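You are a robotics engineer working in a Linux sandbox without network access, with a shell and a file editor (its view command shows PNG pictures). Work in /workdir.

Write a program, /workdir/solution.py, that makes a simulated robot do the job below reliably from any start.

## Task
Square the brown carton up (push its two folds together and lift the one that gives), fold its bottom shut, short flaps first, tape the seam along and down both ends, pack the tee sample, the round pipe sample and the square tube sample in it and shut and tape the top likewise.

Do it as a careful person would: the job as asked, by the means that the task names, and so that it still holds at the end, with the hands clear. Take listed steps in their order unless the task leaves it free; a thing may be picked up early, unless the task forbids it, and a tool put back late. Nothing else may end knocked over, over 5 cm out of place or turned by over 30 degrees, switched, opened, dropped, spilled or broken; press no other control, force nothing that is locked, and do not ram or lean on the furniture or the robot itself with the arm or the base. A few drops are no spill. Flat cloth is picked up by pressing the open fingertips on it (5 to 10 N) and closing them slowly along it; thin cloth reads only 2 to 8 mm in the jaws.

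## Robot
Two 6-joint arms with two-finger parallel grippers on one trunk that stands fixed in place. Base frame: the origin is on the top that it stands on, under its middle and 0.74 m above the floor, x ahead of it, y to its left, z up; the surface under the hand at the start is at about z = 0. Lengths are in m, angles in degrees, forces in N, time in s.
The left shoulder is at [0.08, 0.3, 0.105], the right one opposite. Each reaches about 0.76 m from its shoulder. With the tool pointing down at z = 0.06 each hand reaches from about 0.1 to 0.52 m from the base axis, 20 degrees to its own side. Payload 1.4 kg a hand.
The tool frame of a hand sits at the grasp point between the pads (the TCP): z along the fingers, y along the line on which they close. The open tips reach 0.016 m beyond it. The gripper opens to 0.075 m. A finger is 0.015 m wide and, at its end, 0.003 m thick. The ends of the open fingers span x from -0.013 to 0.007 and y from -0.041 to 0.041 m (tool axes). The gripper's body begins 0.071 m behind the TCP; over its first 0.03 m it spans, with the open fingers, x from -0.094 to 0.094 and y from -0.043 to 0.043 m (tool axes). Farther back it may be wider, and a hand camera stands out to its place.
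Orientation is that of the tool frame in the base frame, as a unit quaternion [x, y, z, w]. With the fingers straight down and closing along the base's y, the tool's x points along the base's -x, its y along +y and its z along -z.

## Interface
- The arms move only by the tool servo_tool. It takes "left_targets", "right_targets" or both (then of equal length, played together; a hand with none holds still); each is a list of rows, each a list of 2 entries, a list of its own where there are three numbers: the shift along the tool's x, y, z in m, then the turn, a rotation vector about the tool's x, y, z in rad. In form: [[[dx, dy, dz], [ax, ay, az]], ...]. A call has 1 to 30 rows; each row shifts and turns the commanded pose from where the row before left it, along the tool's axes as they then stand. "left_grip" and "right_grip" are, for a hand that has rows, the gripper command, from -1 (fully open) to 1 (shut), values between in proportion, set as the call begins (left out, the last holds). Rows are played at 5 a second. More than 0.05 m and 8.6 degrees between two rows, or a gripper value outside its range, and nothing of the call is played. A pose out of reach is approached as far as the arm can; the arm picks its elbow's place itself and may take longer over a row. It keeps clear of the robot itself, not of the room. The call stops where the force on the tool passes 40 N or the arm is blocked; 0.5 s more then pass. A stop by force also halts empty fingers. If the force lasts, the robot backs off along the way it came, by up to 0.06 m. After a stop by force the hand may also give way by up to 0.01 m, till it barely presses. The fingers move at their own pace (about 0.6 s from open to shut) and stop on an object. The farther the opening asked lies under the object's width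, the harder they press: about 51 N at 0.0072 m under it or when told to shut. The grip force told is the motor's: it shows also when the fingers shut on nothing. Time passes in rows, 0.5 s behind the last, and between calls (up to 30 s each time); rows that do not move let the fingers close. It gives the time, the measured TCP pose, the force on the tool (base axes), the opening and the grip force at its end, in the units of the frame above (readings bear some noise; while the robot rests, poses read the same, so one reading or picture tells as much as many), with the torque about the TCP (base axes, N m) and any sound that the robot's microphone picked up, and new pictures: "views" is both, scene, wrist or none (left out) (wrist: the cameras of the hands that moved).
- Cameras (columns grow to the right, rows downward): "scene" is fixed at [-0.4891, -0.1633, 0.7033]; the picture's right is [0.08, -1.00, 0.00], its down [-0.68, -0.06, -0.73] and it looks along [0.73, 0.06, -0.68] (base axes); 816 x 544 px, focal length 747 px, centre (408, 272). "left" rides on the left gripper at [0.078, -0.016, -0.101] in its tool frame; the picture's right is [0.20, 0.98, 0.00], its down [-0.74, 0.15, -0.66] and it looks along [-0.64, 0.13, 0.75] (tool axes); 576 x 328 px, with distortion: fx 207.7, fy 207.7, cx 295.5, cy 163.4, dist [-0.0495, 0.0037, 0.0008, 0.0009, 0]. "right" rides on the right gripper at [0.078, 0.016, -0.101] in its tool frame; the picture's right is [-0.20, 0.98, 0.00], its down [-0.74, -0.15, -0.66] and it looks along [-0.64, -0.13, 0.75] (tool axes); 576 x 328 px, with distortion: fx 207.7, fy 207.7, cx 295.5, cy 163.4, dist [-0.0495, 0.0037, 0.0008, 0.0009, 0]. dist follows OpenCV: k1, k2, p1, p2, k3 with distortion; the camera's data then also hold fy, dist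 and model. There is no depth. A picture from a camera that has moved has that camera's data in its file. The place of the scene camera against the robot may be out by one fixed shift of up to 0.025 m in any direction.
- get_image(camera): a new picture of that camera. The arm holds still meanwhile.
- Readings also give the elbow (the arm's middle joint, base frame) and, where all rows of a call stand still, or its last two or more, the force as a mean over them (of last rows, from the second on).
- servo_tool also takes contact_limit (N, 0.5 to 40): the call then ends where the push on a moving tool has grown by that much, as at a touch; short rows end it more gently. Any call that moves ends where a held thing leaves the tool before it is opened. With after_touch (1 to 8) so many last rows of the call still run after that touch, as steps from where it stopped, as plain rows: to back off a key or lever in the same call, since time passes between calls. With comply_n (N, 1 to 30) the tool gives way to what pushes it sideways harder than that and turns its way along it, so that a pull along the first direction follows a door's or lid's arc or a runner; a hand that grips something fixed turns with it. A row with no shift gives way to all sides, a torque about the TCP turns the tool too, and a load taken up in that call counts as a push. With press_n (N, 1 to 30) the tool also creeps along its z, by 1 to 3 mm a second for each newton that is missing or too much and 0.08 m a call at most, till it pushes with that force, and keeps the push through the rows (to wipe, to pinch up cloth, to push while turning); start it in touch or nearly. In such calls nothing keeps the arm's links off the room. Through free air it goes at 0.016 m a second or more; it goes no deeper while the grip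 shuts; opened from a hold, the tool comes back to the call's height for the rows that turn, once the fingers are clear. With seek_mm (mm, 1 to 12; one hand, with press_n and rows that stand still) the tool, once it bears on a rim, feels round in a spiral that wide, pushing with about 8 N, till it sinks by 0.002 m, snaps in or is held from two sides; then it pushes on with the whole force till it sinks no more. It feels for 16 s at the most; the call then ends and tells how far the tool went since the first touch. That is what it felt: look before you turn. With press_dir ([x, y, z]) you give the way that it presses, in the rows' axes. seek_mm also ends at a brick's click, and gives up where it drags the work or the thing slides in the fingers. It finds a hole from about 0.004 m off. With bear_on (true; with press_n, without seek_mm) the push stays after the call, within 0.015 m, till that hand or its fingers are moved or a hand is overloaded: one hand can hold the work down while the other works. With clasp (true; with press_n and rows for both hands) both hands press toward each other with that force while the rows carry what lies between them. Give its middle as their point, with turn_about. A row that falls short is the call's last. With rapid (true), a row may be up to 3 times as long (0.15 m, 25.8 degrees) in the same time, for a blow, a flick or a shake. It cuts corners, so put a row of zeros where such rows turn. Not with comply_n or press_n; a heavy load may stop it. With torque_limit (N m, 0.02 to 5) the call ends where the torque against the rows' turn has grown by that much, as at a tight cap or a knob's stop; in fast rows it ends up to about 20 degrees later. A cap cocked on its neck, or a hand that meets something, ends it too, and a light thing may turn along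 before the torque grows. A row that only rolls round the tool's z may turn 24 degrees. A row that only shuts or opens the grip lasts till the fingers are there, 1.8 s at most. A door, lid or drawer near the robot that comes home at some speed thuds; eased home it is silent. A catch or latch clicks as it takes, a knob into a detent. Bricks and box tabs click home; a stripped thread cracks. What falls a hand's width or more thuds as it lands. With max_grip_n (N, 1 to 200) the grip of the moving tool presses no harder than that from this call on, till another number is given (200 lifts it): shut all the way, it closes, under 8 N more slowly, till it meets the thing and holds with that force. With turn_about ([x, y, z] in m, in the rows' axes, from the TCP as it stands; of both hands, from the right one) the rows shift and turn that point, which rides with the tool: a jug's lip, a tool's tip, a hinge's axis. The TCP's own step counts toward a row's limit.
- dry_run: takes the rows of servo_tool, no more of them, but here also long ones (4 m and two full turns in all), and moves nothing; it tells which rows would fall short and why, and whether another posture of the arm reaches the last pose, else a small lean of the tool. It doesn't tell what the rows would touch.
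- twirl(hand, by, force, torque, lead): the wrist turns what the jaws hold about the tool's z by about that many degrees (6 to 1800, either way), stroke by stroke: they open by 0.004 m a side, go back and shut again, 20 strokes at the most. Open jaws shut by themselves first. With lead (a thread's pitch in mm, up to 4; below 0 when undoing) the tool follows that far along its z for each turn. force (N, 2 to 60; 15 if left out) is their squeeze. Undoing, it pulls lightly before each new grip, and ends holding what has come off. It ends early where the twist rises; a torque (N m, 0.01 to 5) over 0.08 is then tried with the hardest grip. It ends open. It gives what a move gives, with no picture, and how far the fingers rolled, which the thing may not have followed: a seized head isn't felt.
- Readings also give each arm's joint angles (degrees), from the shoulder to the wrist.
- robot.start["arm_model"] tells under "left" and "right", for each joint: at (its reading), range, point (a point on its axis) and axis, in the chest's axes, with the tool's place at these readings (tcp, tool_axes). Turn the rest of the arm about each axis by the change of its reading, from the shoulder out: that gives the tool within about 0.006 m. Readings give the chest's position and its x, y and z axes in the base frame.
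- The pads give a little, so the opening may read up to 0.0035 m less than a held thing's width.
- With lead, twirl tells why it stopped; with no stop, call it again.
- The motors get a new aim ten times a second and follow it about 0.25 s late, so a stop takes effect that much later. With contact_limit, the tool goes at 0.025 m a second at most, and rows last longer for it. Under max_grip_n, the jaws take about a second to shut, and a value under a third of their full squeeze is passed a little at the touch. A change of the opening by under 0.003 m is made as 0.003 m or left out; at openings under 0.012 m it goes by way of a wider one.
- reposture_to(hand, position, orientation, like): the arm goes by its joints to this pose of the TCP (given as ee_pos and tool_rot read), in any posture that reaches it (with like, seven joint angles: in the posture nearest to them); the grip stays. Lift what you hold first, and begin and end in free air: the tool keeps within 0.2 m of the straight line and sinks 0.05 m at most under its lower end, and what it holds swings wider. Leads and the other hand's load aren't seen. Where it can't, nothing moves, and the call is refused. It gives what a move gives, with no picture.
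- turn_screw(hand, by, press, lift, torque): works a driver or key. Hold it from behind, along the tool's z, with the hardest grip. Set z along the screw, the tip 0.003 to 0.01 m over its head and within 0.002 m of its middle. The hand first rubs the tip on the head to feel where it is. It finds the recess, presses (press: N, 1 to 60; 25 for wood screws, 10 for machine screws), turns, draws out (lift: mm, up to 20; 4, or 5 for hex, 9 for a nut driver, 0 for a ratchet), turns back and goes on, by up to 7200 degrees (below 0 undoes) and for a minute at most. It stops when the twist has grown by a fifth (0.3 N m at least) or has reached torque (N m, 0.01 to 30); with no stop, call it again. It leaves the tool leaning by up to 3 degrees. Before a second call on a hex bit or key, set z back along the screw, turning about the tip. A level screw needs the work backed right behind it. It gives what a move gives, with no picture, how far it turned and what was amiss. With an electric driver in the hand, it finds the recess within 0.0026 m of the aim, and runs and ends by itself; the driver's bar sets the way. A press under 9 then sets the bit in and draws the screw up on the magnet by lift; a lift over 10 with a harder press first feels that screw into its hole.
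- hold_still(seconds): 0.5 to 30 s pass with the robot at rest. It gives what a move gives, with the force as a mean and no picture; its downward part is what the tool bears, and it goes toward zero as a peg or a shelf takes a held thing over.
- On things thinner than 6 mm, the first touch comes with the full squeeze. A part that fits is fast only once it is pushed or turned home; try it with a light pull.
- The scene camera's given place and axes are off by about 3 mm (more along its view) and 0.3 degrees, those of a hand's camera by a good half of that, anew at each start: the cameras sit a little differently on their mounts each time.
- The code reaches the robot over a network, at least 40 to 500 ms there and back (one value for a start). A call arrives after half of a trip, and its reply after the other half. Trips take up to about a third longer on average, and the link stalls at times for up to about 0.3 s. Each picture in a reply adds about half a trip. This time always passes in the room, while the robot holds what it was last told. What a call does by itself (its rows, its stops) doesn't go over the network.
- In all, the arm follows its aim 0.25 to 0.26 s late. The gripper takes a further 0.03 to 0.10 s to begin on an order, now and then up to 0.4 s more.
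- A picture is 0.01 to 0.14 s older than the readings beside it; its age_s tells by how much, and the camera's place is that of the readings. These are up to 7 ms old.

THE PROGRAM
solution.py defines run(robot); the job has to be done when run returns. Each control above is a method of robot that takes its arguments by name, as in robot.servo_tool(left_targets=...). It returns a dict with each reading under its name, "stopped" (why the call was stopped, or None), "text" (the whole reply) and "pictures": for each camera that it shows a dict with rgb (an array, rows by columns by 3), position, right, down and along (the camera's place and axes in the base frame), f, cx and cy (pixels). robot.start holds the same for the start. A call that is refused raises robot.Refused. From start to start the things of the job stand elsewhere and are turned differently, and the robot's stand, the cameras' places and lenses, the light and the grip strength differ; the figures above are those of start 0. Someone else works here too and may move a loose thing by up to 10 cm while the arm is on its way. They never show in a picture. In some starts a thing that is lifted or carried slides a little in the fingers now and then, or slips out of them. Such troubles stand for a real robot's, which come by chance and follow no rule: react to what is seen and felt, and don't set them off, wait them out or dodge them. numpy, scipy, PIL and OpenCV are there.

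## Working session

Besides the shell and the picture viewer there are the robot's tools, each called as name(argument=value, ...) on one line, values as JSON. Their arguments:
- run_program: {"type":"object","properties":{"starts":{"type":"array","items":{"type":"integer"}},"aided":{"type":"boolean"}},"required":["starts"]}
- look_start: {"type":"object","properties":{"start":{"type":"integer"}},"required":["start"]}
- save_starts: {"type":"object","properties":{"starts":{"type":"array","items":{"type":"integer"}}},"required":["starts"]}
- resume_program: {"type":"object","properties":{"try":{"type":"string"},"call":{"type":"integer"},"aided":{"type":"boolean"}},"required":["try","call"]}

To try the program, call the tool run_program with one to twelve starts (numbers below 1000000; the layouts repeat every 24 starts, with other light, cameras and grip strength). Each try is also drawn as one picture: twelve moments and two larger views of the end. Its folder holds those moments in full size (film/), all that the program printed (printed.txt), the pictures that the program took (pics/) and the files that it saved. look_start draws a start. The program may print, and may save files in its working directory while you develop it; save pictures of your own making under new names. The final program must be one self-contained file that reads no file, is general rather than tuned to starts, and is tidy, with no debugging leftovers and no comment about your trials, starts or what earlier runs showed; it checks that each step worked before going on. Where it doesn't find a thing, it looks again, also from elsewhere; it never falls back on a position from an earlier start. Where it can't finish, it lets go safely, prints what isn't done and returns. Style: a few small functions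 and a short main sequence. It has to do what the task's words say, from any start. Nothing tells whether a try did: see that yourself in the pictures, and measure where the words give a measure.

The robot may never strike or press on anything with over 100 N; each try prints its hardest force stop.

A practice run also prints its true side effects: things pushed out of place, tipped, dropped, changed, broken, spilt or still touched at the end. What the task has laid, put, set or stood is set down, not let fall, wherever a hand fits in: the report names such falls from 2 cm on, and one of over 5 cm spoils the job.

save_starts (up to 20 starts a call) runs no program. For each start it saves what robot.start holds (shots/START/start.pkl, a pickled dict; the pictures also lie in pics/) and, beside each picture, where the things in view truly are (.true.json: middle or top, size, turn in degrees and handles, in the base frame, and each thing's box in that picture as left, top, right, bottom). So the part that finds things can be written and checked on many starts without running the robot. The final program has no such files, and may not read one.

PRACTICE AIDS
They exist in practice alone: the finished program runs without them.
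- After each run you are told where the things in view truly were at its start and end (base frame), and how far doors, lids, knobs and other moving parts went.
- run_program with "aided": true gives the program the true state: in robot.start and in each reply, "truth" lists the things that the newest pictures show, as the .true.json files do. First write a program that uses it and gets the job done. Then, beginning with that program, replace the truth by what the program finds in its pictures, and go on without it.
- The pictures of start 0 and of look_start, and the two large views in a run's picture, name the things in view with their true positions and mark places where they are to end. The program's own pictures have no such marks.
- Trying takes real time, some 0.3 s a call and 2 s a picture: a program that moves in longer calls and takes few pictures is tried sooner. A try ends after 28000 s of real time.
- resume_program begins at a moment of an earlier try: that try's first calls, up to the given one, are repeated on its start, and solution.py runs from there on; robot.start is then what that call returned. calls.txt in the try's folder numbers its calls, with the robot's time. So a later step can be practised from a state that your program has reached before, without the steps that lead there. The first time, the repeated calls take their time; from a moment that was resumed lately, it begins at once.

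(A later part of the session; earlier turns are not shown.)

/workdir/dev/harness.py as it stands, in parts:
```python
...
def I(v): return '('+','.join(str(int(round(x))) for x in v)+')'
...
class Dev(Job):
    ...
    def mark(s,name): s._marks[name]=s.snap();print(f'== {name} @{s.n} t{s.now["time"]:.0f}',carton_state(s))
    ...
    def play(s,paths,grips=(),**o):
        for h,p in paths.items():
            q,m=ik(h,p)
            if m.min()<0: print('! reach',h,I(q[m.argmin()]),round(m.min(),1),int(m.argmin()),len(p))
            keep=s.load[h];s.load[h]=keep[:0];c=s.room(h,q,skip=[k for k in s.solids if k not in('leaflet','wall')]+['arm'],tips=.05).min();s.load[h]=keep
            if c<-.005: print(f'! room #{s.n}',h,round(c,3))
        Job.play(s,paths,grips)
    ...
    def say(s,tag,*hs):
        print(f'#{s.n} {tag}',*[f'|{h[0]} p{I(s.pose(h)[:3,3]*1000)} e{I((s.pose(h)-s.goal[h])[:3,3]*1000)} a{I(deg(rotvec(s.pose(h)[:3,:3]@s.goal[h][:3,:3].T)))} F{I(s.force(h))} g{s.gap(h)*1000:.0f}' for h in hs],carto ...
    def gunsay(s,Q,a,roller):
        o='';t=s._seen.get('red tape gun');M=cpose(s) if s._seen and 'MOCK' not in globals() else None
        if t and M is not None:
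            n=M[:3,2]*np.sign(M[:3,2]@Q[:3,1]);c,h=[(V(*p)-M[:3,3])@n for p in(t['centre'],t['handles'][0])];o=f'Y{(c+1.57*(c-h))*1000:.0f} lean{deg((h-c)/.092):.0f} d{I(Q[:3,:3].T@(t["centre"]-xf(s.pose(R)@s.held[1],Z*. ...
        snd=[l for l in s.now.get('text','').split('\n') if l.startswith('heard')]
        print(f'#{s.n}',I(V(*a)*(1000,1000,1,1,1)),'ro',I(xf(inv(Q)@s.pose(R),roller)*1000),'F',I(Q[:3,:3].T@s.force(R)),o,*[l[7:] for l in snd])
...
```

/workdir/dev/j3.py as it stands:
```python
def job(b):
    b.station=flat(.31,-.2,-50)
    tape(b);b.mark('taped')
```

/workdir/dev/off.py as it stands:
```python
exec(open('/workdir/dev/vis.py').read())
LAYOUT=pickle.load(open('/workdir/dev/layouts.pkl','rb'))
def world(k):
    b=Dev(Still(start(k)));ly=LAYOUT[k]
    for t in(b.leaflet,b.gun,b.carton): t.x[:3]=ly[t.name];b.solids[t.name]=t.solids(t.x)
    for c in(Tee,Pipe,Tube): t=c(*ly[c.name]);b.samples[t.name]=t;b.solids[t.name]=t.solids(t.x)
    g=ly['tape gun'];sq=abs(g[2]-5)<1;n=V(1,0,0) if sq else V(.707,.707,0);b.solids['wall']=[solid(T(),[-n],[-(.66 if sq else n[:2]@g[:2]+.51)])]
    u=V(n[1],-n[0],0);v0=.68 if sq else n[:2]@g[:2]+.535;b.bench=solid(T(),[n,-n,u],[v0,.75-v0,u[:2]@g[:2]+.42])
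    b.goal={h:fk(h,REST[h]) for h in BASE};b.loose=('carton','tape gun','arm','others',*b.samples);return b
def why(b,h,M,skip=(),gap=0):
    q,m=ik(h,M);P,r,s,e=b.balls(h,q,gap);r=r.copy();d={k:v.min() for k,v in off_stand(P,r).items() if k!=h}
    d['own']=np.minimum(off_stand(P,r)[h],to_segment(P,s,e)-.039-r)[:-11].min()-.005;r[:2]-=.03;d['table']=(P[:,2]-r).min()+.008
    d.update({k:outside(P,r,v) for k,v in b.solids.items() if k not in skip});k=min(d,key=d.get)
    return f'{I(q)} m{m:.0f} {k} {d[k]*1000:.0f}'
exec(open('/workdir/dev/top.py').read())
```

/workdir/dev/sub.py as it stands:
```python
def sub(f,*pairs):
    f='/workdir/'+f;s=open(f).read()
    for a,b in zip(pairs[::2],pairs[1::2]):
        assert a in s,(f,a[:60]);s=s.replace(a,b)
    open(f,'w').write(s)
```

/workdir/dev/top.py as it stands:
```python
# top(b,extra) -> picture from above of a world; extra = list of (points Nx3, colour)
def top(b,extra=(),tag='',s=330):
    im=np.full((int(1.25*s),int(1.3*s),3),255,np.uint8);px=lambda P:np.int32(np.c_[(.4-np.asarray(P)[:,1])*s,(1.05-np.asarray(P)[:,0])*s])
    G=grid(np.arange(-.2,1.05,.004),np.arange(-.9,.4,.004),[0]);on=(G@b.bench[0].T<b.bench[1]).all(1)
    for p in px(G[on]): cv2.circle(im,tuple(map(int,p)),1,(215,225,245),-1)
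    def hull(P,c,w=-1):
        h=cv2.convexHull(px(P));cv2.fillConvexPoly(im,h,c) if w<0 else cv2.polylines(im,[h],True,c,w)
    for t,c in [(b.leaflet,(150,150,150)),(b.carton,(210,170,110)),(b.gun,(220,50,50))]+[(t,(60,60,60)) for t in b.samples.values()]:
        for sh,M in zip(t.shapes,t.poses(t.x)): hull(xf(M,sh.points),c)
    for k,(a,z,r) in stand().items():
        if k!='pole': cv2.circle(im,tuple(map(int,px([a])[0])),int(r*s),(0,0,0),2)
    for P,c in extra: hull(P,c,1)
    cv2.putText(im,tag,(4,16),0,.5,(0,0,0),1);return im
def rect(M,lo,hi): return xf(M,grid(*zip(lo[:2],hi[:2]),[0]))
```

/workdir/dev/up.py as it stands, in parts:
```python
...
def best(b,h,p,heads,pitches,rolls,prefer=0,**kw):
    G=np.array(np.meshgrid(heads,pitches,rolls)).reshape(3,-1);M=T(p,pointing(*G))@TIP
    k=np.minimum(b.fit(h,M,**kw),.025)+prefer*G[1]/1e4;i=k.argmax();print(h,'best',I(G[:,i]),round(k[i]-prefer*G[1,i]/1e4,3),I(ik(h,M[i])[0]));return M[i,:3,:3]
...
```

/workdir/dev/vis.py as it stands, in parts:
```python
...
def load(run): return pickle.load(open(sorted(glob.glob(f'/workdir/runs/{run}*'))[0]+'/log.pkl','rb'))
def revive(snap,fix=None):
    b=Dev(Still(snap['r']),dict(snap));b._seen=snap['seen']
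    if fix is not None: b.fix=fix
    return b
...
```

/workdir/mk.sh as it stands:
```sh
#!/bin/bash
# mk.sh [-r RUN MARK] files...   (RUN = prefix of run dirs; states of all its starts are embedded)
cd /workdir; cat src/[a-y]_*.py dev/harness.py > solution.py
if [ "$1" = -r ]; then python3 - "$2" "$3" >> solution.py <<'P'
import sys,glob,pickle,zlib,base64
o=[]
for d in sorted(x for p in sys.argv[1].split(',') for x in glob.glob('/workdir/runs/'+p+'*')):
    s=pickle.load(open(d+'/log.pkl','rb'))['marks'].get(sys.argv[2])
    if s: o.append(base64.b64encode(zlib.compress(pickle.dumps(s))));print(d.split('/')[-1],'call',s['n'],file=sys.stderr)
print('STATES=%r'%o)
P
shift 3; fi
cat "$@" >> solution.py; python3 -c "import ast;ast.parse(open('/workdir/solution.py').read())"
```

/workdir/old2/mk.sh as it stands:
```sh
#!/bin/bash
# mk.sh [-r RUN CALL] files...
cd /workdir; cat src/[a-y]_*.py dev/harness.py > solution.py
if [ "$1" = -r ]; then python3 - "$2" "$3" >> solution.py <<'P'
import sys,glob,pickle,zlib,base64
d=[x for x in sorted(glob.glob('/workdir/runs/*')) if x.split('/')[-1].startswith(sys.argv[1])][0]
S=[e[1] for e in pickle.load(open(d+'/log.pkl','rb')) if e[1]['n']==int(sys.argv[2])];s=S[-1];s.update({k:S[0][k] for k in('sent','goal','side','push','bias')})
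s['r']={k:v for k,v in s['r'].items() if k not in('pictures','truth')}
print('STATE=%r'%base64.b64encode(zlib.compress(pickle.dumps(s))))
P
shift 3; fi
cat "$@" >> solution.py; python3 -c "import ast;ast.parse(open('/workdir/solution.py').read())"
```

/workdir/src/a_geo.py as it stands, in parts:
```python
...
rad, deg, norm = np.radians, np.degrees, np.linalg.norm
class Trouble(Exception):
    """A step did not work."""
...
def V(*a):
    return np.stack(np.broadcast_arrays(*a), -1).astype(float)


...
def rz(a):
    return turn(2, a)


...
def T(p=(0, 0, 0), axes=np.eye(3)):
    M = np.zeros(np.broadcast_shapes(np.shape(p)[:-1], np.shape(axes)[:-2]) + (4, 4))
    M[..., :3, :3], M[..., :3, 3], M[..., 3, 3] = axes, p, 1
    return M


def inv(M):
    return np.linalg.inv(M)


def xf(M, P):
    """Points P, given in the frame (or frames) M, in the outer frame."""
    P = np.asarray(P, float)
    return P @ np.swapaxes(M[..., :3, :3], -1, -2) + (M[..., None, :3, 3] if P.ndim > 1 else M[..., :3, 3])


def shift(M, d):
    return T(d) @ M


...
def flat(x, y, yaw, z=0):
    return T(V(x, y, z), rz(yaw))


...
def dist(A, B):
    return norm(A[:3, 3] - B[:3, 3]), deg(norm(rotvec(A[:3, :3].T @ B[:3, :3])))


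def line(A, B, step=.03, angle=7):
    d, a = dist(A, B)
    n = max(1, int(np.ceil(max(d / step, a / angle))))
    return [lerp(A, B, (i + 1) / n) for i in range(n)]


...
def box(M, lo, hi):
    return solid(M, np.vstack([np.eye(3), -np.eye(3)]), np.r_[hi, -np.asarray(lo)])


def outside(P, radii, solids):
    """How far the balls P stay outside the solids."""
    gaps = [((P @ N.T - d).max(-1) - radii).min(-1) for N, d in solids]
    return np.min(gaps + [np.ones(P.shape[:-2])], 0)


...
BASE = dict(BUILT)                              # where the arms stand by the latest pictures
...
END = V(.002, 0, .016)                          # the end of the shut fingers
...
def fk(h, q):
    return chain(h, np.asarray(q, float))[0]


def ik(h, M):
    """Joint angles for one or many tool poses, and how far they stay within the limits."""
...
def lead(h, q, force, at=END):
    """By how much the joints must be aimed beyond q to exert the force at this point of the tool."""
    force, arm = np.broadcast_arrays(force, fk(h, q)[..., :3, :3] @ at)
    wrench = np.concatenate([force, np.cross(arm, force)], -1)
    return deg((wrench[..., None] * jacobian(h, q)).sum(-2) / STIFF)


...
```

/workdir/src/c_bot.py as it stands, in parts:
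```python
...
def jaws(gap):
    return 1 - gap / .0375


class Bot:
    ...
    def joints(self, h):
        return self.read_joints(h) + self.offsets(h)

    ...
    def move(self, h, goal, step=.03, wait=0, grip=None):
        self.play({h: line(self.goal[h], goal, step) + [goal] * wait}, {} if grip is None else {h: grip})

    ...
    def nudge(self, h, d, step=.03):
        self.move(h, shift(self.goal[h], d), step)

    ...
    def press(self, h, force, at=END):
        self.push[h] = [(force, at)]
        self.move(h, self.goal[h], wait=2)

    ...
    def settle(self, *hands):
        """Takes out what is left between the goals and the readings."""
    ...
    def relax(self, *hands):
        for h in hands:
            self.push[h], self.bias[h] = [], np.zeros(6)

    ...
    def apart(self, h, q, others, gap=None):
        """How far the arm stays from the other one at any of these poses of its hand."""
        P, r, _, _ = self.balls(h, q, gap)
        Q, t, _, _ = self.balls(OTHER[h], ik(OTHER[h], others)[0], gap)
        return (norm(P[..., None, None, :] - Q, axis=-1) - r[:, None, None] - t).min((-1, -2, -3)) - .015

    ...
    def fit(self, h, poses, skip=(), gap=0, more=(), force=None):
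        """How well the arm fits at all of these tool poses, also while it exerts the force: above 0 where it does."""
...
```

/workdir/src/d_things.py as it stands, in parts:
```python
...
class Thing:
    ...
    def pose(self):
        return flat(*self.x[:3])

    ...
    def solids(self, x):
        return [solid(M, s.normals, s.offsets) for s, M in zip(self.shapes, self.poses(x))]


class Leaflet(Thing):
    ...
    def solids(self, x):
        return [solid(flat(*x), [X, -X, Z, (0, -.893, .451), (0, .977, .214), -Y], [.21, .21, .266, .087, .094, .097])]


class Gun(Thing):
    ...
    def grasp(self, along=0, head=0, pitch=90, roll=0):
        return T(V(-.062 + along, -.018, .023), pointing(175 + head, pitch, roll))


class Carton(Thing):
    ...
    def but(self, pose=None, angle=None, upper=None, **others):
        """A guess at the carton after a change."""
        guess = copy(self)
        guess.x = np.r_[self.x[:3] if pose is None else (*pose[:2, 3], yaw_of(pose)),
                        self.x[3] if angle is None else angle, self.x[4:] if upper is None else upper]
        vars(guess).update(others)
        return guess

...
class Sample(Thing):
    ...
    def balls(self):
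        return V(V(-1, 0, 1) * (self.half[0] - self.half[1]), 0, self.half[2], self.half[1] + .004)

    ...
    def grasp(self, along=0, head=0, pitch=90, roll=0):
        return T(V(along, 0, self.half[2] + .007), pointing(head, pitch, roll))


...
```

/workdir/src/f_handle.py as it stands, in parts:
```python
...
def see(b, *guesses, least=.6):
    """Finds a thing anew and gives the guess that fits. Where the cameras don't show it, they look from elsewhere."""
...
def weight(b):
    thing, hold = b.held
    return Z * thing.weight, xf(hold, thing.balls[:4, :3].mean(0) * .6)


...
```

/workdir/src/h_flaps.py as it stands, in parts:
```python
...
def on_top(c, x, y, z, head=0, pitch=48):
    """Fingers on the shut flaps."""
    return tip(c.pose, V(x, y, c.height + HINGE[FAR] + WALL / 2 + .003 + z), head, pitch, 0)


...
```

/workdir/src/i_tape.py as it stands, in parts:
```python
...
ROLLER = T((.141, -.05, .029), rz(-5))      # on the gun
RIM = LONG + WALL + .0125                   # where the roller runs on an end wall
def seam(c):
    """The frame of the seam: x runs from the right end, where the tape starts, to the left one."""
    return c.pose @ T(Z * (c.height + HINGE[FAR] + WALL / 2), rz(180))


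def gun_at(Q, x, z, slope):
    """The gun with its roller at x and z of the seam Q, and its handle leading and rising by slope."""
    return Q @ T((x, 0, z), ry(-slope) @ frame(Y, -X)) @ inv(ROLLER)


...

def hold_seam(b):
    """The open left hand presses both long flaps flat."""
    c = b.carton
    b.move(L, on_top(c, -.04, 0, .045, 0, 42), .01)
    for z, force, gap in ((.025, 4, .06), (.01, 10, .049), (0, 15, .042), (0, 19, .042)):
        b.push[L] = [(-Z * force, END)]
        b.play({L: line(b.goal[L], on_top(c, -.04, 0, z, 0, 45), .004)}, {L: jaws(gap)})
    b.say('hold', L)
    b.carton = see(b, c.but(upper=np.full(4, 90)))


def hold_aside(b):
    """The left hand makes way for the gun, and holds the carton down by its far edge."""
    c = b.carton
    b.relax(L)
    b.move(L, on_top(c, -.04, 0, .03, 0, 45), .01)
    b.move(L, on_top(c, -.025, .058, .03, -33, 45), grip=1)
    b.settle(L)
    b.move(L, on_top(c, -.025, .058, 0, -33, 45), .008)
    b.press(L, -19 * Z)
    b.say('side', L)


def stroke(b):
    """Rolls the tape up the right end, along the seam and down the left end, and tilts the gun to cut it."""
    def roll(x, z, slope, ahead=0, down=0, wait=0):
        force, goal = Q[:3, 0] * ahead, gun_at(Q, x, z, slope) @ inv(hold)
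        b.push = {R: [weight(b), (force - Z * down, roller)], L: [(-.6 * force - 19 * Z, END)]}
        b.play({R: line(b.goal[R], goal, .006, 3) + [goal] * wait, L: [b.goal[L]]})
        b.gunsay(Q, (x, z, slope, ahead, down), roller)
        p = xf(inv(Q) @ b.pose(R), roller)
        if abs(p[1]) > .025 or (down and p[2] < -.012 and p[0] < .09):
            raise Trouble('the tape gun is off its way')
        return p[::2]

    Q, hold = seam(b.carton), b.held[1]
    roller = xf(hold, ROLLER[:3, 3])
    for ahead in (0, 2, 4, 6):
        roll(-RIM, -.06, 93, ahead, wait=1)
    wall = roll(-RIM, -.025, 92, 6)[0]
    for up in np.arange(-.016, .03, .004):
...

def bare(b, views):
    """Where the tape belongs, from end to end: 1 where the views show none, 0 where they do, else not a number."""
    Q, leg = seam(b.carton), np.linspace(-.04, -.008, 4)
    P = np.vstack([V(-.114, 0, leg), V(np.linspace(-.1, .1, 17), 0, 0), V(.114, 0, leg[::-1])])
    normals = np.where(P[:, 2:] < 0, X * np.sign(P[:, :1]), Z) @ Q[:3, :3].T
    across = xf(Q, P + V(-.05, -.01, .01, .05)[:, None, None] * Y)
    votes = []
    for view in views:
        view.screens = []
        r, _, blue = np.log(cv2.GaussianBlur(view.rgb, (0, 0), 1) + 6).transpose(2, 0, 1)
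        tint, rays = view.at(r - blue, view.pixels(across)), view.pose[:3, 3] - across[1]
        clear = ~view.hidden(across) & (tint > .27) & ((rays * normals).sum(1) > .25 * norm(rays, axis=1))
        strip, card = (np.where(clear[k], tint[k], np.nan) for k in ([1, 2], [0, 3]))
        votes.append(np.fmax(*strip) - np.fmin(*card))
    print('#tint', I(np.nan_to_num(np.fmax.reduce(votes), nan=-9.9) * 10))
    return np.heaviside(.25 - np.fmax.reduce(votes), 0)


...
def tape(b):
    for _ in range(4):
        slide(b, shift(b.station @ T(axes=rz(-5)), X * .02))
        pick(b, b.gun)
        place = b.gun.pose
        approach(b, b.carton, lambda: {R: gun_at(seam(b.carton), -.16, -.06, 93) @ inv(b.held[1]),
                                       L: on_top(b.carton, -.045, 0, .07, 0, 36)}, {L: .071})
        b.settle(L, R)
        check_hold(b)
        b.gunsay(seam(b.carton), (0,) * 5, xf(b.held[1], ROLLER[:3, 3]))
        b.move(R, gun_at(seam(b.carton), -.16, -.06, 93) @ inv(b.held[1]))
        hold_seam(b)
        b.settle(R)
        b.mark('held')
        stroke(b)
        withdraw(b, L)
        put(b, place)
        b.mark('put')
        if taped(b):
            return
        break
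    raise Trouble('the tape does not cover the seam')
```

```bash
cd /workdir && cat > dev/scan7.py <<'E'
exec(open('/workdir/dev/off.py').read())
b=world(12)
for k in list(b.solids):
    if k not in('leaflet','wall'): del b.solids[k]
way=[(-.07,.0125,72,0,10),(-.025,.0125,66,0,10),(.025,.0125,62,0,10),(.07,.0125,58,0,10),(.11,.0125,56,0,8),(.14,-.012,40,0,0),(.1265,-.012,38,-5,0),(.1265,-.06,38,-5,0),(.1265,-.06,60,-5,0),(.16,-.06,60,0,0),(.16,.045,60,0,0)]
for H in(.127,.053):
  for st,pitch in(((.33,-.2,-55),94),((.33,-.2,-55),80)):
    c=b.carton.but(flat(*st),90,(95,90,95,90),height=H);Q=seam(c);hold=inv(b.gun.grasp(0,0,pitch));roller=xf(hold,ROLLER[:3,3]);b.held=b.gun,hold
    for lp in((-.025,.058,0,-33,45),(.02,.058,0,-33,45),(.02,.06,0,-45,45),(.05,.06,0,-45,50),(.05,.06,0,-33,45),(.02,.06,0,-33,60),(.02,.06,0,-55,55)):
        G=on_top(c,*lp);ql,ml=ik(L,G);S=fk(L,ql+lead(L,ql,-19*Z));o=[];o2=[]
        for x,z,s,a,d in way:
            M=gun_at(Q,x,z,s)@inv(hold);q,m=ik(R,M);ld=lead(R,q,Q[:3,0]*a-Z*d,roller)+lead(R,q,*weight(b))
            b.load[R]=np.zeros((0,4));o.append(b.apart(R,q+ld,[S],.022))
            b.load[R]=np.c_[xf(hold,b.gun.balls[:,:3]),b.gun.balls[:,3]];o2.append(b.apart(R,q,[G],.022)+.015)
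        print(H,pitch,lp,I(ql),'fit',round(b.fit(L,[G],('arm',),.075,force=-19*Z)*1000),'cmd',I(V(*o)*1000),'gun',I(V(*o2)*1000))
E
python3 dev/scan7.py
```

```text
0.127 94 (-0.025, 0.058, 0, -33, 45) (-49,37,47,58,26,29) fit 47 cmd (91,49,34,35,36,25,29,39,36,26,79) gun (53,5,-35,-34,-4,33,32,35,14,38,21)
0.127 94 (0.02, 0.058, 0, -33, 45) (-50,56,14,72,26,29) fit -44 cmd (66,38,40,53,67,53,43,26,37,47,124) gun (27,-19,-37,-10,24,19,23,34,38,37,8)
0.127 94 (0.02, 0.06, 0, -45, 45) (-48,57,14,78,34,42) fit -95 cmd (79,53,56,66,77,61,53,36,49,57,132) gun (39,2,-26,-14,16,27,30,42,21,47,20)
0.127 94 (0.05, 0.06, 0, -45, 50) (-50,58,14,80,30,43) fit -199 cmd (68,43,50,64,77,61,51,29,43,56,136) gun (40,7,-19,-8,22,14,17,35,14,37,10)
0.127 94 (0.05, 0.06, 0, -33, 45) (-50,58,14,70,26,29) fit -107 cmd (65,40,48,62,76,60,49,27,41,54,135) gun (24,-18,-28,1,22,14,17,33,40,37,7)
0.127 94 (0.02, 0.06, 0, -33, 60) (-53,56,14,85,17,32) fit -188 cmd (48,14,18,37,53,42,29,12,19,34,114) gun (48,7,-27,-22,-2,3,8,21,3,23,-11)
0.127 94 (0.02, 0.06, 0, -55, 55) (-50,57,14,90,30,55) fit -213 cmd (66,38,41,55,69,55,44,27,38,49,126) gun (54,17,-8,-24,-3,15,19,26,-15,15,8)
0.127 80 (-0.025, 0.058, 0, -33, 45) (-49,37,47,58,26,29) fit 47 cmd (89,44,29,33,35,25,23,32,32,27,85) gun (53,5,-35,-34,-4,33,32,35,14,38,21)
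0.127 80 (0.02, 0.058, 0, -33, 45) (-50,56,14,72,26,29) fit -44 cmd (63,30,33,48,64,57,42,20,35,52,122) gun (27,-19,-37,-10,24,19,23,34,38,37,8)
0.127 80 (0.02, 0.06, 0, -45, 45) (-48,57,14,78,34,42) fit -95 cmd (76,46,49,61,75,66,51,30,47,62,134) gun (39,2,-26,-14,16,27,30,42,21,48,20)
0.127 80 (0.05, 0.06, 0, -45, 50) (-50,58,14,80,30,43) fit -199 cmd (65,35,42,58,75,66,49,24,42,61,129) gun (40,7,-19,-8,22,14,17,35,14,37,10)
0.127 80 (0.05, 0.06, 0, -33, 45) (-50,58,14,70,26,29) fit -107 cmd (63,32,40,57,73,64,47,22,40,59,127) gun (24,-18,-28,1,22,14,17,33,40,37,7)
0.127 80 (0.02, 0.06, 0, -33, 60) (-53,56,14,85,17,32) fit -188 cmd (47,8,11,31,51,47,28,6,18,39,104) gun (48,7,-27,-22,-2,3,8,21,3,23,-11)
0.127 80 (0.02, 0.06, 0, -55, 55) (-50,57,14,90,30,55) fit -213 cmd (63,31,34,49,66,59,43,21,36,53,123) gun (54,17,-8,-24,-3,15,19,26,-15,15,8)
0.053 94 (-0.025, 0.058, 0, -33, 45) (-49,33,71,39,26,29) fit 42 cmd (103,59,34,35,29,29,36,64,41,30,46) gun (53,5,-35,-34,-4,40,42,44,14,41,23)
0.053 94 (0.02, 0.058, 0, -33, 45) (-50,46,48,47,26,29) fit 50 cmd (69,40,39,33,29,20,27,46,34,23,63) gun (15,-28,-37,-3,33,28,29,47,36,33,18)
0.053 94 (0.02, 0.06, 0, -45, 45) (-48,59,23,66,34,42) fit -3 cmd (70,56,54,51,52,32,35,39,42,33,99) gun (19,-21,-30,1,38,41,40,42,48,44,22)
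0.053 94 (0.05, 0.06, 0, -45, 50) (-50,65,14,73,30,43) fit -110 cmd (57,44,47,50,57,37,32,28,34,35,112) gun (16,-22,-31,0,27,24,29,34,41,37,10)
0.053 94 (0.05, 0.06, 0, -33, 45) (-50,65,14,63,26,29) fit -17 cmd (54,42,46,50,57,36,31,26,32,34,113) gun (-6,-37,-21,21,26,23,27,32,39,35,8)
0.053 94 (0.02, 0.06, 0, -33, 60) (-53,63,14,78,17,32) fit -94 cmd (33,15,20,24,34,20,13,13,14,15,91) gun (19,-27,-43,-11,18,17,22,21,23,22,-7)
0.053 94 (0.02, 0.06, 0, -55, 55) (-50,64,14,83,30,55) fit -122 cmd (55,40,42,42,50,32,28,27,31,30,103) gun (25,-7,-34,-22,11,27,31,33,16,36,9)
0.053 80 (-0.025, 0.058, 0, -33, 45) (-49,33,71,39,26,29) fit 42 cmd (101,54,30,34,30,27,32,62,37,30,49) gun (53,5,-35,-34,-4,40,42,44,14,41,23)
0.053 80 (0.02, 0.058, 0, -33, 45) (-50,46,48,47,26,29) fit 50 cmd (66,34,33,31,29,20,23,43,29,23,67) gun (15,-28,-37,-3,33,28,29,47,36,33,18)
0.053 80 (0.02, 0.06, 0, -45, 45) (-48,59,23,66,34,42) fit -3 cmd (66,49,49,47,51,33,30,33,36,36,104) gun (19,-21,-30,1,38,41,40,42,48,44,22)
0.053 80 (0.05, 0.06, 0, -45, 50) (-50,65,14,73,30,43) fit -110 cmd (53,36,41,45,55,39,28,23,29,38,117) gun (16,-22,-31,0,27,24,29,34,41,37,10)
0.053 80 (0.05, 0.06, 0, -33, 45) (-50,65,14,63,26,29) fit -17 cmd (50,34,40,45,56,39,27,21,28,38,116) gun (-6,-37,-21,21,26,23,27,32,39,35,8)
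0.053 80 (0.02, 0.06, 0, -33, 60) (-53,63,14,78,17,32) fit -94 cmd (30,9,14,20,32,22,9,8,8,18,96) gun (19,-27,-43,-11,18,17,22,21,23,22,-7)
0.053 80 (0.02, 0.06, 0, -55, 55) (-50,64,14,83,30,55) fit -122 cmd (50,33,36,39,48,34,24,22,26,33,109) gun (25,-7,-34,-22,11,27,31,33,16,36,9)
```

View /workdir/runs/080_start12/film.png

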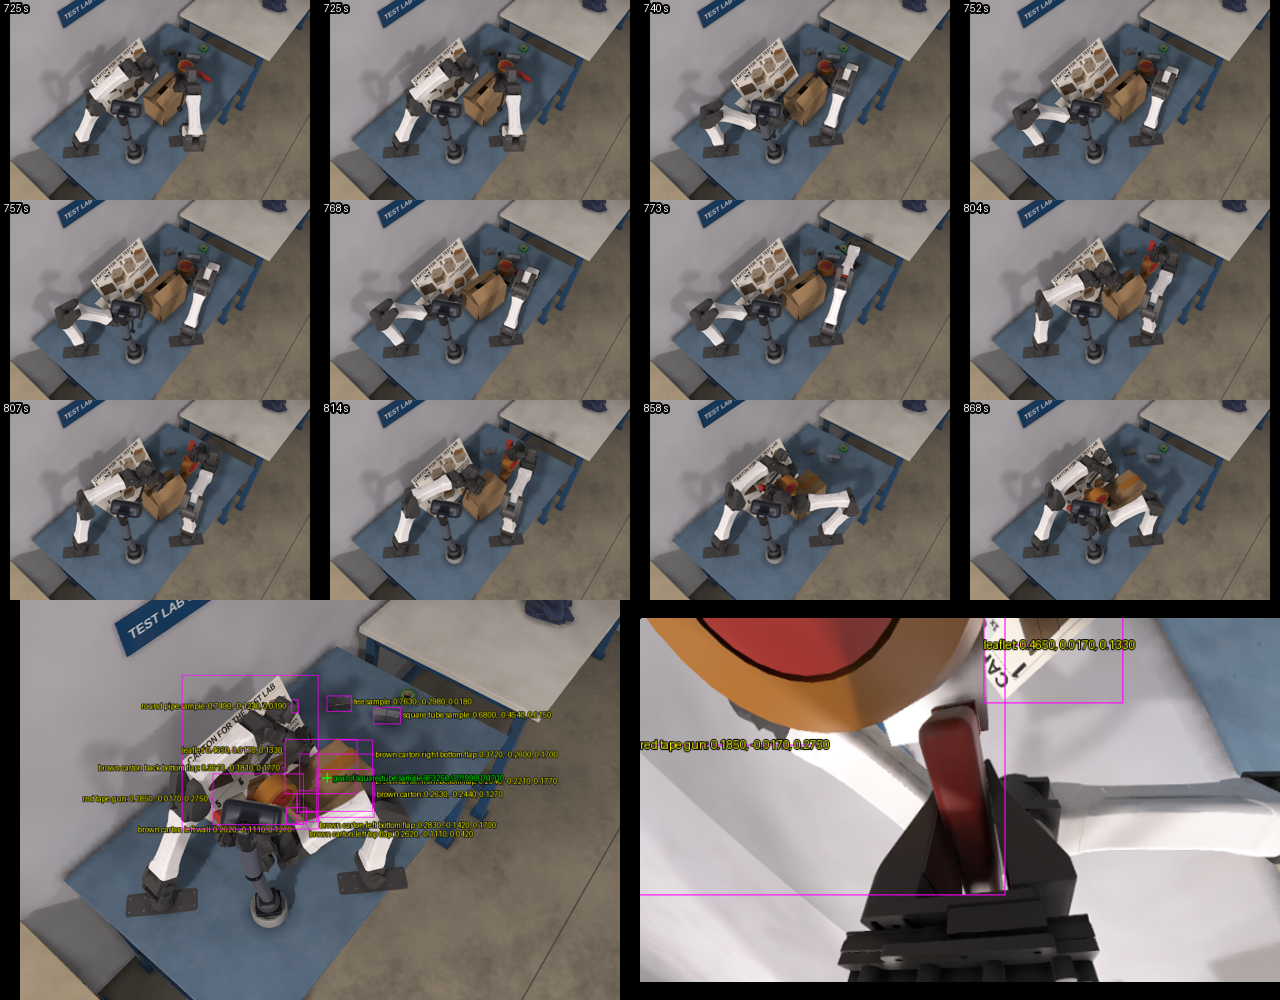

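```bash
cd /workdir && grep -n "dry right" runs/080_start12/printed.txt | cut -c1-300; sed -n '575,584p' runs/080_start12/calls.txt | cut -c1-400; ls runs/080_start12; cat > dev/scan8.py <<'E'
exec(open('/workdir/dev/off.py').read())
lg=load('080');st=lg['marks']['end'];b=revive(st)
for e in lg['log']:
    if e['n'] in(573,575,579,581):
        b.now=e['r'];b.goal=e['goal'];b.push=e['push'];b.load[R]=np.zeros((0,4))
        q={h:ik(h,b.goal[h])[0] for h in BASE};l={h:q[h]+sum(lead(h,q[h],*p) for p in b.push[h]) for h in BASE}
        print(e['n'],I(q[R]),I(l[R]),I(q[L]),I(l[L]),I(b.joints(L)),'cmd-cmd',b.apart(R,l[R],[fk(L,l[L])],.022),'cmd-read',b.apart(R,l[R],[b.pose(L)],.022),'read-read',b.apart(R,b.joints(R),[b.pose(L)],.022))
        P,r,_,_=b.balls(R,l[R],.022);Q,t,_,_=b.balls(L,l[L],.075);D=norm(P[:,None]-Q,axis=-1)-r[:,None]-t;print(np.unravel_index(D.argmin(),D.shape),I(np.sort(D.min(1))*1000),np.argsort(D.min(1)))
E
python3 dev/scan8.py
```

```text
48:   dry right hand would fall short: row 8, 9, 10, 11, 12, 13, 14, 15 (row 8: the arm would meet the other arm; short by 0.006 m and 1.0 degrees; no clear posture reaches the last pose from here)
49:   dry right hand would fall short: row 14, 15 (row 14: the arm would meet the other arm; short by 0.004 m and 1.0 degrees; no clear posture reaches the last pose from here)
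575 860.7 s servo_tool
576 860.8 s dry_run
577 860.8 s dry_run
578 860.9 s dry_run
579 864.5 s servo_tool
580 864.6 s dry_run
581 866.3 s servo_tool
582 867.0 s reposture_to
583 867.8 s reposture_to
calls.txt
film
film.png
log.pkl
pics
printed.txt
solution.py
573 (95,-23,107,17,62,-30) (95,-23,108,16,61,-26) (-51,34,52,56,25,27) (-51,41,56,69,20,27) (-51,36,50,58,25,27) cmd-cmd 0.03273814514071709 cmd-read 0.025616395037497172 read-read 0.03036499404164804
(np.int64(0), np.int64(14)) (48,53,79,85,110,125,139,150,168,191,231,247,251,261,263,280,286,298,311,328) [ 0  1  2  3  4  5  7  6  8  9 10 17 16 18 15 14 19 13 12 11]
575 (96,-22,106,16,62,-30) (96,-22,107,16,62,-26) (-51,34,52,56,25,27) (-51,41,56,69,20,27) (-51,36,50,58,25,27) cmd-cmd 0.03343590127272439 cmd-read 0.024612668620122347 read-read 0.026898465922102904
(np.int64(0), np.int64(14)) (48,53,78,85,111,125,139,149,168,191,231,247,251,259,262,278,283,296,309,325) [ 0  1  2  3  4  5  7  6  8  9 10 17 16 18 15 14 19 13 12 11]
579 (103,-10,114,-1,71,-43) (103,-11,113,-1,72,-46) (-51,34,52,56,25,27) (-51,41,56,69,20,27) (-51,35,50,57,25,27) cmd-cmd 0.025071439435633114 cmd-read 0.026884789098631776 read-read 0.03453224150509507
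(np.int64(0), np.int64(12)) (40,41,64,71,86,100,136,151,155,175,206,229,242,247,248,262,266,275,287,302) [ 0  1  2  3  4  5  7  8  6  9 10 16 17 15 18 14 19 13 12 11]
581 (104,-8,114,-3,71,-45) (103,-9,114,1,77,-53) (-51,34,52,56,25,27) (-51,41,57,73,20,27) (-51,35,50,56,25,27) cmd-cmd 0.027228457569901346 cmd-read 0.03649601444396401 read-read 0.040715785061121834
(np.int64(1), np.int64(13)) (42,42,65,69,79,89,141,144,162,168,200,224,241,242,246,259,264,272,284,300) [ 1  0  2  3  4  5  7  8  6  9 10 16 17 15 18 14 19 13 12 11]
```

```bash
cd /workdir && cat > dev/scan7.py <<'E'
exec(open('/workdir/dev/off.py').read())
b=world(12)
for k in list(b.solids):
    if k not in('leaflet','wall'): del b.solids[k]
way=[(-.025,.0125,66,0,10),(.025,.0125,62,0,10),(.07,.0125,58,0,10),(.11,.0125,56,0,8),(.14,-.012,40,0,0),(.1265,-.012,38,-5,0),(.1265,-.06,38,-5,0),(.1265,-.06,60,-5,0),(.16,-.06,60,0,0),(.16,.045,60,0,0)]
for H in(.127,.053):
  for st,pitch in(((.33,-.2,-55),85),((.31,-.2,-50),85),((.32,-.22,-50),85)):
    c=b.carton.but(flat(*st),90,(95,90,95,90),height=H);Q=seam(c);hold=inv(b.gun.grasp(0,0,pitch));roller=xf(hold,ROLLER[:3,3]);b.held=b.gun,hold
    for lp in((-.025,.058,0,-33,45),(-.035,.06,0,-50,40),(-.035,.06,0,-60,35),(-.05,.06,0,-60,35),(-.035,.06,0,-50,30),(-.05,.06,0,-70,40)):
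        G=on_top(c,*lp);ql,ml=ik(L,G);S=fk(L,ql+lead(L,ql,-16*Z));o=[];o2=[]
        for x,z,s,a,d in way:
            M=gun_at(Q,x,z,s)@inv(hold);q,m=ik(R,M);ld=lead(R,q,Q[:3,0]*a-Z*d,roller)+lead(R,q,*weight(b))
            o.append(b.apart(R,q+ld,[S],.022));P,r,_,_=b.balls(L,ql,.075)
            o2.append(outside(P,r,[box(M@hold,(-.154,-.03,.012),(0,0,.045)),box(M@hold,(-.02,-.063,0),(.154,.063,.058))]))
        print(H,st,lp,I(ql),'fit',round(b.fit(L,[G],('arm',),.075,force=-16*Z)*1000),'cmd',I(V(*o)*1000),'gun',round(min(o2)*1000))
E
python3 dev/scan7.py
```

```text
0.127 (0.33, -0.2, -55) (-0.025, 0.058, 0, -33, 45) (-49,37,47,58,26,29) fit 47 cmd (49,30,32,33,24,26,38,34,26,76) gun -19
0.127 (0.33, -0.2, -55) (-0.035, 0.06, 0, -50, 40) (-45,41,41,67,41,48) fit 28 cmd (76,63,60,59,43,45,52,57,47,100) gun 1
0.127 (0.33, -0.2, -55) (-0.035, 0.06, 0, -60, 35) (-43,56,14,86,51,61) fit -8 cmd (83,87,86,91,76,69,57,74,77,140) gun 9
0.127 (0.33, -0.2, -55) (-0.05, 0.06, 0, -60, 35) (-42,44,38,76,51,61) fit 17 cmd (85,87,80,77,57,61,65,73,63,115) gun 9
0.127 (0.33, -0.2, -55) (-0.035, 0.06, 0, -50, 30) (-43,32,63,47,50,44) fit 25 cmd (96,83,79,73,53,61,70,73,62,104) gun 3
0.127 (0.33, -0.2, -55) (-0.05, 0.06, 0, -70, 40) (-43,56,14,100,49,77) fit -81 cmd (87,82,81,86,73,66,54,70,73,136) gun 10
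0.127 (0.31, -0.2, -50) (-0.025, 0.058, 0, -33, 45) (-53,28,61,50,21,23) fit 73 cmd (54,32,39,47,49,48,64,50,47,78) gun -19
0.127 (0.31, -0.2, -50) (-0.035, 0.06, 0, -50, 40) (-48,29,61,53,37,39) fit 59 cmd (80,64,71,72,68,71,83,75,70,99) gun 1
0.127 (0.31, -0.2, -50) (-0.035, 0.06, 0, -60, 35) (-45,34,56,59,48,50) fit 39 cmd (86,86,89,88,79,83,91,89,82,116) gun 9
0.127 (0.31, -0.2, -50) (-0.05, 0.06, 0, -60, 35) (-45,29,63,57,48,51) fit 37 cmd (87,86,89,88,81,86,96,91,84,112) gun 9
0.127 (0.31, -0.2, -50) (-0.035, 0.06, 0, -50, 30) (-45,22,78,35,45,35) fit 46 cmd (100,87,88,88,80,83,93,89,82,112) gun 3
0.127 (0.31, -0.2, -50) (-0.05, 0.06, 0, -70, 40) (-46,47,29,87,47,66) fit -4 cmd (74,85,89,94,84,81,81,86,84,131) gun 15
0.127 (0.32, -0.22, -50) (-0.025, 0.058, 0, -33, 45) (-53,35,50,54,21,22) fit 57 cmd (52,33,40,50,50,49,60,49,48,87) gun -19
0.127 (0.32, -0.22, -50) (-0.035, 0.06, 0, -50, 40) (-49,36,51,57,37,39) fit 58 cmd (79,65,72,76,70,72,81,75,72,107) gun 1
0.127 (0.32, -0.22, -50) (-0.035, 0.06, 0, -60, 35) (-46,41,44,63,47,49) fit 37 cmd (91,86,91,94,84,85,89,90,86,128) gun 9
0.127 (0.32, -0.22, -50) (-0.05, 0.06, 0, -60, 35) (-46,35,53,60,47,50) fit 44 cmd (92,87,91,92,84,87,95,92,87,120) gun 9
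0.127 (0.32, -0.22, -50) (-0.035, 0.06, 0, -50, 30) (-46,27,71,36,44,34) fit 53 cmd (105,87,89,91,82,85,92,90,84,119) gun 3
0.127 (0.32, -0.22, -50) (-0.05, 0.06, 0, -70, 40) (-47,55,14,92,47,65) fit -37 cmd (84,84,92,101,96,89,82,88,92,145) gun 14
0.053 (0.33, -0.2, -55) (-0.025, 0.058, 0, -33, 45) (-49,33,71,39,26,29) fit 42 cmd (58,32,34,30,30,37,68,42,32,45) gun -19
0.053 (0.33, -0.2, -55) (-0.035, 0.06, 0, -50, 40) (-45,36,66,47,41,48) fit 4 cmd (80,64,60,52,46,57,82,64,53,63) gun 1
0.053 (0.33, -0.2, -55) (-0.035, 0.06, 0, -60, 35) (-43,42,57,57,51,61) fit -14 cmd (87,87,77,67,54,63,84,76,62,81) gun 9
0.053 (0.33, -0.2, -55) (-0.05, 0.06, 0, -60, 35) (-42,38,64,54,51,61) fit -17 cmd (88,87,78,68,60,68,92,81,65,77) gun 9
0.053 (0.33, -0.2, -55) (-0.035, 0.06, 0, -50, 30) (-43,31,80,30,50,44) fit -9 cmd (97,84,79,68,58,66,88,76,64,77) gun 3
0.053 (0.33, -0.2, -55) (-0.05, 0.06, 0, -70, 40) (-43,53,34,83,49,77) fit -17 cmd (77,84,72,65,47,56,68,69,54,95) gun 15
0.053 (0.31, -0.2, -50) (-0.025, 0.058, 0, -33, 45) (-53,27,81,32,21,23) fit 64 cmd (62,36,37,45,56,60,87,51,53,58) gun -19
0.053 (0.31, -0.2, -50) (-0.035, 0.06, 0, -50, 40) (-48,28,80,36,37,39) fit 25 cmd (83,67,68,70,76,79,105,78,76,79) gun 1
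0.053 (0.31, -0.2, -50) (-0.035, 0.06, 0, -60, 35) (-45,32,76,41,48,50) fit 5 cmd (88,87,88,85,85,92,113,94,87,92) gun 9
0.053 (0.31, -0.2, -50) (-0.05, 0.06, 0, -60, 35) (-45,28,81,40,48,51) fit 4 cmd (90,88,89,87,88,93,113,90,89,92) gun 9
0.053 (0.31, -0.2, -50) (-0.035, 0.06, 0, -50, 30) (-45,23,93,18,45,35) fit 12 cmd (101,91,86,84,83,87,104,85,84,94) gun 3
0.053 (0.31, -0.2, -50) (-0.05, 0.06, 0, -70, 40) (-46,38,61,62,47,66) fit 1 cmd (78,83,86,83,82,88,111,93,85,92) gun 15
0.053 (0.32, -0.22, -50) (-0.025, 0.058, 0, -33, 45) (-53,32,73,35,21,22) fit 71 cmd (62,37,37,46,54,58,83,50,52,63) gun -19
0.053 (0.32, -0.22, -50) (-0.035, 0.06, 0, -50, 40) (-49,33,72,38,37,39) fit 32 cmd (87,68,69,72,75,78,101,78,75,85) gun 1
0.053 (0.32, -0.22, -50) (-0.035, 0.06, 0, -60, 35) (-46,37,68,43,47,49) fit 12 cmd (93,88,90,87,85,91,110,93,87,99) gun 9
0.053 (0.32, -0.22, -50) (-0.05, 0.06, 0, -60, 35) (-46,33,74,41,47,50) fit 11 cmd (95,87,90,89,87,92,113,95,89,98) gun 9
0.053 (0.32, -0.22, -50) (-0.035, 0.06, 0, -50, 30) (-46,28,87,20,44,34) fit 19 cmd (106,91,87,87,84,88,103,86,85,100) gun 3
0.053 (0.32, -0.22, -50) (-0.05, 0.06, 0, -70, 40) (-47,45,50,66,47,65) fit 8 cmd (83,81,87,85,82,87,105,93,84,101) gun 15
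```

```bash
cd /workdir; grep -l "arm was blocked" runs/*/printed.txt | head -20; cat > dev/scan8.py <<'E'
exec(open('/workdir/dev/off.py').read())
for run in('080','077','075'):
  lg=load(run);st=lg['marks']['end'];b=revive(st);best=[]
  for e in lg['log']:
        b.now=e['r'];b.goal=e['goal'];b.push=e['push']
        for h in BASE:
          if b.push[h]:
            q=ik(h,b.goal[h])[0];l=q+sum(lead(h,q,*p) for p in b.push[h]);d=dist(fk(h,l),b.pose(h));best.append((round(d[0]*1000),round(d[1]),e['n'],h))
  print(run,sorted(best)[::-1][:6])
E
python3 dev/scan8.py
```

```text
runs/054_start12/printed.txt
runs/056_start12/printed.txt
runs/065_start12/printed.txt
runs/066_start12/printed.txt
runs/080_start12/printed.txt
080 [(132, 29, 582, 'left'), (131, 29, 581, 'left'), (127, 28, 580, 'left'), (122, 25, 546, 'left'), (122, 25, 545, 'left'), (122, 25, 544, 'left')]
077 [(144, 27, 474, 'right'), (133, 29, 544, 'left'), (133, 29, 543, 'left'), (133, 29, 542, 'left'), (133, 29, 541, 'left'), (133, 29, 540, 'left')]
075 [(107, 21, 437, 'left'), (107, 21, 436, 'left'), (107, 21, 435, 'left'), (106, 22, 448, 'left'), (106, 22, 431, 'left'), (106, 21, 443, 'left')]
```

```bash
cd /workdir && cat > dev/scan8.py <<'E'
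exec(open('/workdir/dev/off.py').read())
for run in('080','077','075','073'):
  try: lg=load(run)
  except Exception: continue
  st=lg['marks']['end'];b=revive(st);best=[]
  for e in lg['log']:
        b.now=e['r'];b.goal=e['goal'];b.push=e['push']
        for h in BASE:
          if b.push[h]:
            q=ik(h,b.goal[h])[0];l=q+sum(lead(h,q,*p) for p in b.push[h]);d=l-b.joints(h);best.append((round(abs(d).max()),e['n'],h[0],I(d)))
  print(run,sorted(best)[::-1][:14:2])
E
python3 dev/scan8.py; grep -B3 -A1 "arm was blocked" runs/06[56]*/printed.txt | cut -c1-250
```

```text
080 [(16, 582, 'l', '(0,6,7,16,-5,0)'), (16, 580, 'l', '(0,5,7,16,-5,0)'), (13, 545, 'l', '(0,7,5,13,1,1)'), (13, 532, 'l', '(0,7,5,13,1,1)'), (13, 530, 'l', '(0,6,6,13,1,1)'), (13, 528, 'l', '(0,7,5,13,1,1)'), (13, 526, 'l', '(0,7,5,13,1,1)')]
077 [(27, 474, 'r', '(2,-21,27,-15,-19,-8)'), (17, 543, 'l', '(-1,7,5,17,3,3)'), (17, 541, 'l', '(-1,7,5,17,4,1)'), (17, 539, 'l', '(-1,7,5,17,4,0)'), (16, 537, 'l', '(-1,7,5,16,3,0)'), (16, 535, 'l', '(-1,7,5,16,2,-1)'), (16, 533, 'l', '(0,7,5,16,-1,1)')]
075 [(12, 356, 'l', '(0,5,4,12,3,0)'), (12, 354, 'l', '(0,5,4,12,3,0)'), (12, 352, 'l', '(0,5,4,12,3,1)'), (12, 350, 'l', '(0,5,4,12,3,1)'), (11, 455, 'l', '(-1,5,6,11,0,-1)'), (11, 453, 'l', '(-1,5,6,11,0,-1)'), (11, 451, 'l', '(-1,5,6,11,0,-1)')]
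073 [(36, 210, 'l', '(8,-9,16,-5,-4,-36)'), (7, 246, 'l', '(0,3,2,7,1,0)'), (5, 208, 'l', '(0,0,1,5,0,-1)'), (4, 233, 'l', '(0,0,0,-4,-1,0)'), (3, 244, 'l', '(0,2,3,3,1,0)'), (3, 241, 'r', '(0,0,0,3,0,1)'), (3, 239, 'l', '(0,1,0,-3,-1,0)')]
runs/065_start12/printed.txt-#0 find leaflet 3v 0.63 (466,20,-44) err (0,3)[-0.8] 0.9s
runs/065_start12/printed.txt:   >>#1 ['stopped in row 4 (left hand): the arm was blocked; the commanded pose is now the measured one']
runs/065_start12/printed.txt:TROUBLE a move was stopped: stopped in row 4 (left hand): the arm was blocked; the commanded pose is now the measured one ['job:932', 'survey:824', 'glance:816', 'peer:699', 'travel:680', 'play:876']
runs/065_start12/printed.txt-== end @2 t5 W2.0 C(211,-213,6)(-72,0,0)
--
runs/066_start12/printed.txt-#0 find leaflet 3v 0.63 (467,19,-44) err (1,2)[-0.6] 1.4s
runs/066_start12/printed.txt:   >>#1 ['stopped in row 4 (left hand): the arm was blocked; the commanded pose is now the measured one']
runs/066_start12/printed.txt:TROUBLE a move was stopped: stopped in row 4 (left hand): the arm was blocked; the commanded pose is now the measured one ['job:1048', 'survey:936', 'travel:699', 'play:992']
runs/066_start12/printed.txt-== end @2 t4 W2.0 C(211,-213,6)(-72,0,0)
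```

```bash
cd /workdir && python3 - <<'E'
exec(open('dev/sub.py').read())
s=open('src/i_tape.py').read()
a=s.index('def hold_seam(b):');z=s.index('def bare(b, views):')
s=s[:a]+'''def hold_seam(b):
    """The open left hand presses both long flaps flat, and leans against the gun that is to come."""
    c = b.carton
    b.move(L, on_top(c, -.04, 0, .045, 0, 42), .01)
    for z, force, gap in ((.025, 4, .06), (.01, 10, .049), (0, 15, .042), (0, 19, .042)):
        b.push[L] = [(-Z * force, END)]
        b.play({L: line(b.goal[L], on_top(c, -.04, 0, z, 0, 45), .004)}, {L: jaws(gap)})
    b.say('hold', L)
    b.carton = see(b, c.but(upper=np.full(4, 90)))
    b.press(L, c.pose[:3, :3] @ V(3, 0, -19))


def hold_aside(b):
    """The left hand makes way for the gun, and holds the carton down by its far edge."""
    c = b.carton
    b.relax(L)
    b.move(L, on_top(c, -.04, 0, .03, 0, 45), .01)
    b.move(L, on_top(c, -.035, .06, .03, -48, 40), grip=1)
    b.settle(L)
    b.move(L, on_top(c, -.035, .06, 0, -48, 40), .008)
    for share in (.5, 1):
        b.press(L, c.pose[:3, :3] @ V(-2.5, 0, -16) * share)
    b.say('side', L)


def stroke(b):
    """Rolls the tape up the right end, along the seam and down the left end, and tilts the gun to cut it."""
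    def roll(x, z, slope, ahead=0, down=0):
        b.push[R] = [weight(b), (Q[:3, 0] * ahead - Z * down, roller)]
        b.play({R: line(b.goal[R], gun_at(Q @ T(steer), x, z, slope) @ inv(hold), .006, 3)})
        b.gunsay(Q, (x, z, slope, ahead, down), roller)
        x, y, z = xf(inv(Q) @ b.pose(R), roller)
        if abs(y) > .025 or (abs(x) < .1 and z < -.012):
            raise Trouble('the tape gun is off its way')
        steer[1] = np.clip(steer[1] - .6 * y, -.015, .015)
        return x, z

    Q, hold, steer = seam(b.carton), b.held[1], np.zeros(3)
    roller = xf(hold, ROLLER[:3, 3])
    for ahead in (0, 3, 6, 6):
        roll(-RIM, -.06, 93, ahead)
    for z in (-.045, -.028):
        wall = roll(-RIM, z, 92, 6, -2)[0]
    for up in np.arange(-.016, .03, .004):
        x, z = roll(wall, up, 90, 6, -2)
        if x > wall + .012 and z > -.005:
            break
    z = roll(-.1, z, 80, 1, 9)[1]
    z = roll(-.07, z, 72, 2, 11)[1]
    hold_aside(b)
    b.mark('aside')
    for x in np.linspace(-.04, .09, 6):
        z = roll(x, z, 66 - 130 * x, 3, 10)[1]
    for x in np.arange(.1, .16, .005):
        if roll(x, z, 52, 2, 6)[1] < z - .005:
            break
    z -= .0125
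    roll(RIM + .004, z - .012, 42)
    for depth, ahead in ((.012, -2), (.014, -4.5), (.035, -4.5), (.06, -4.5)):
        roll(RIM, z - depth, 38, ahead, 1)
    for slope in (46, 54, 60, 66, 72):
        roll(RIM, z - .06, slope, -4.5)
        if 'snap' in b.now['text']:
            break
    roll(RIM + .025, z - .06, slope)
    roll(RIM + .025, .045, 66)
    b.relax(L)
    b.nudge(L, Z * .04, .012)


'''+s[z:]
s=s.replace("shift(b.station @ T(axes=rz(-5)), X * .02)","b.station @ T((.017, .005, 0), rz(-3))")
open('src/i_tape.py','w').write(s)
E
./mk.sh -r 075_start12 shut dev/j3.py;  python3 dev/mock.py 12
```

```text
START 12 23s
     dry 
  ! guard #511 right -0.033
  ! guard #513 right -0.049
  ! guard #515 right -0.049
  ! guard #517 right -0.035
  ! guard #519 right -0.016
  ! guard #548 right -0.02
  ! guard #550 right -0.025
  ! guard #552 right -0.028
  ! guard #554 right -0.03
  ! guard #556 right -0.03
  ! guard #558 right -0.018075_start12 call 459
```

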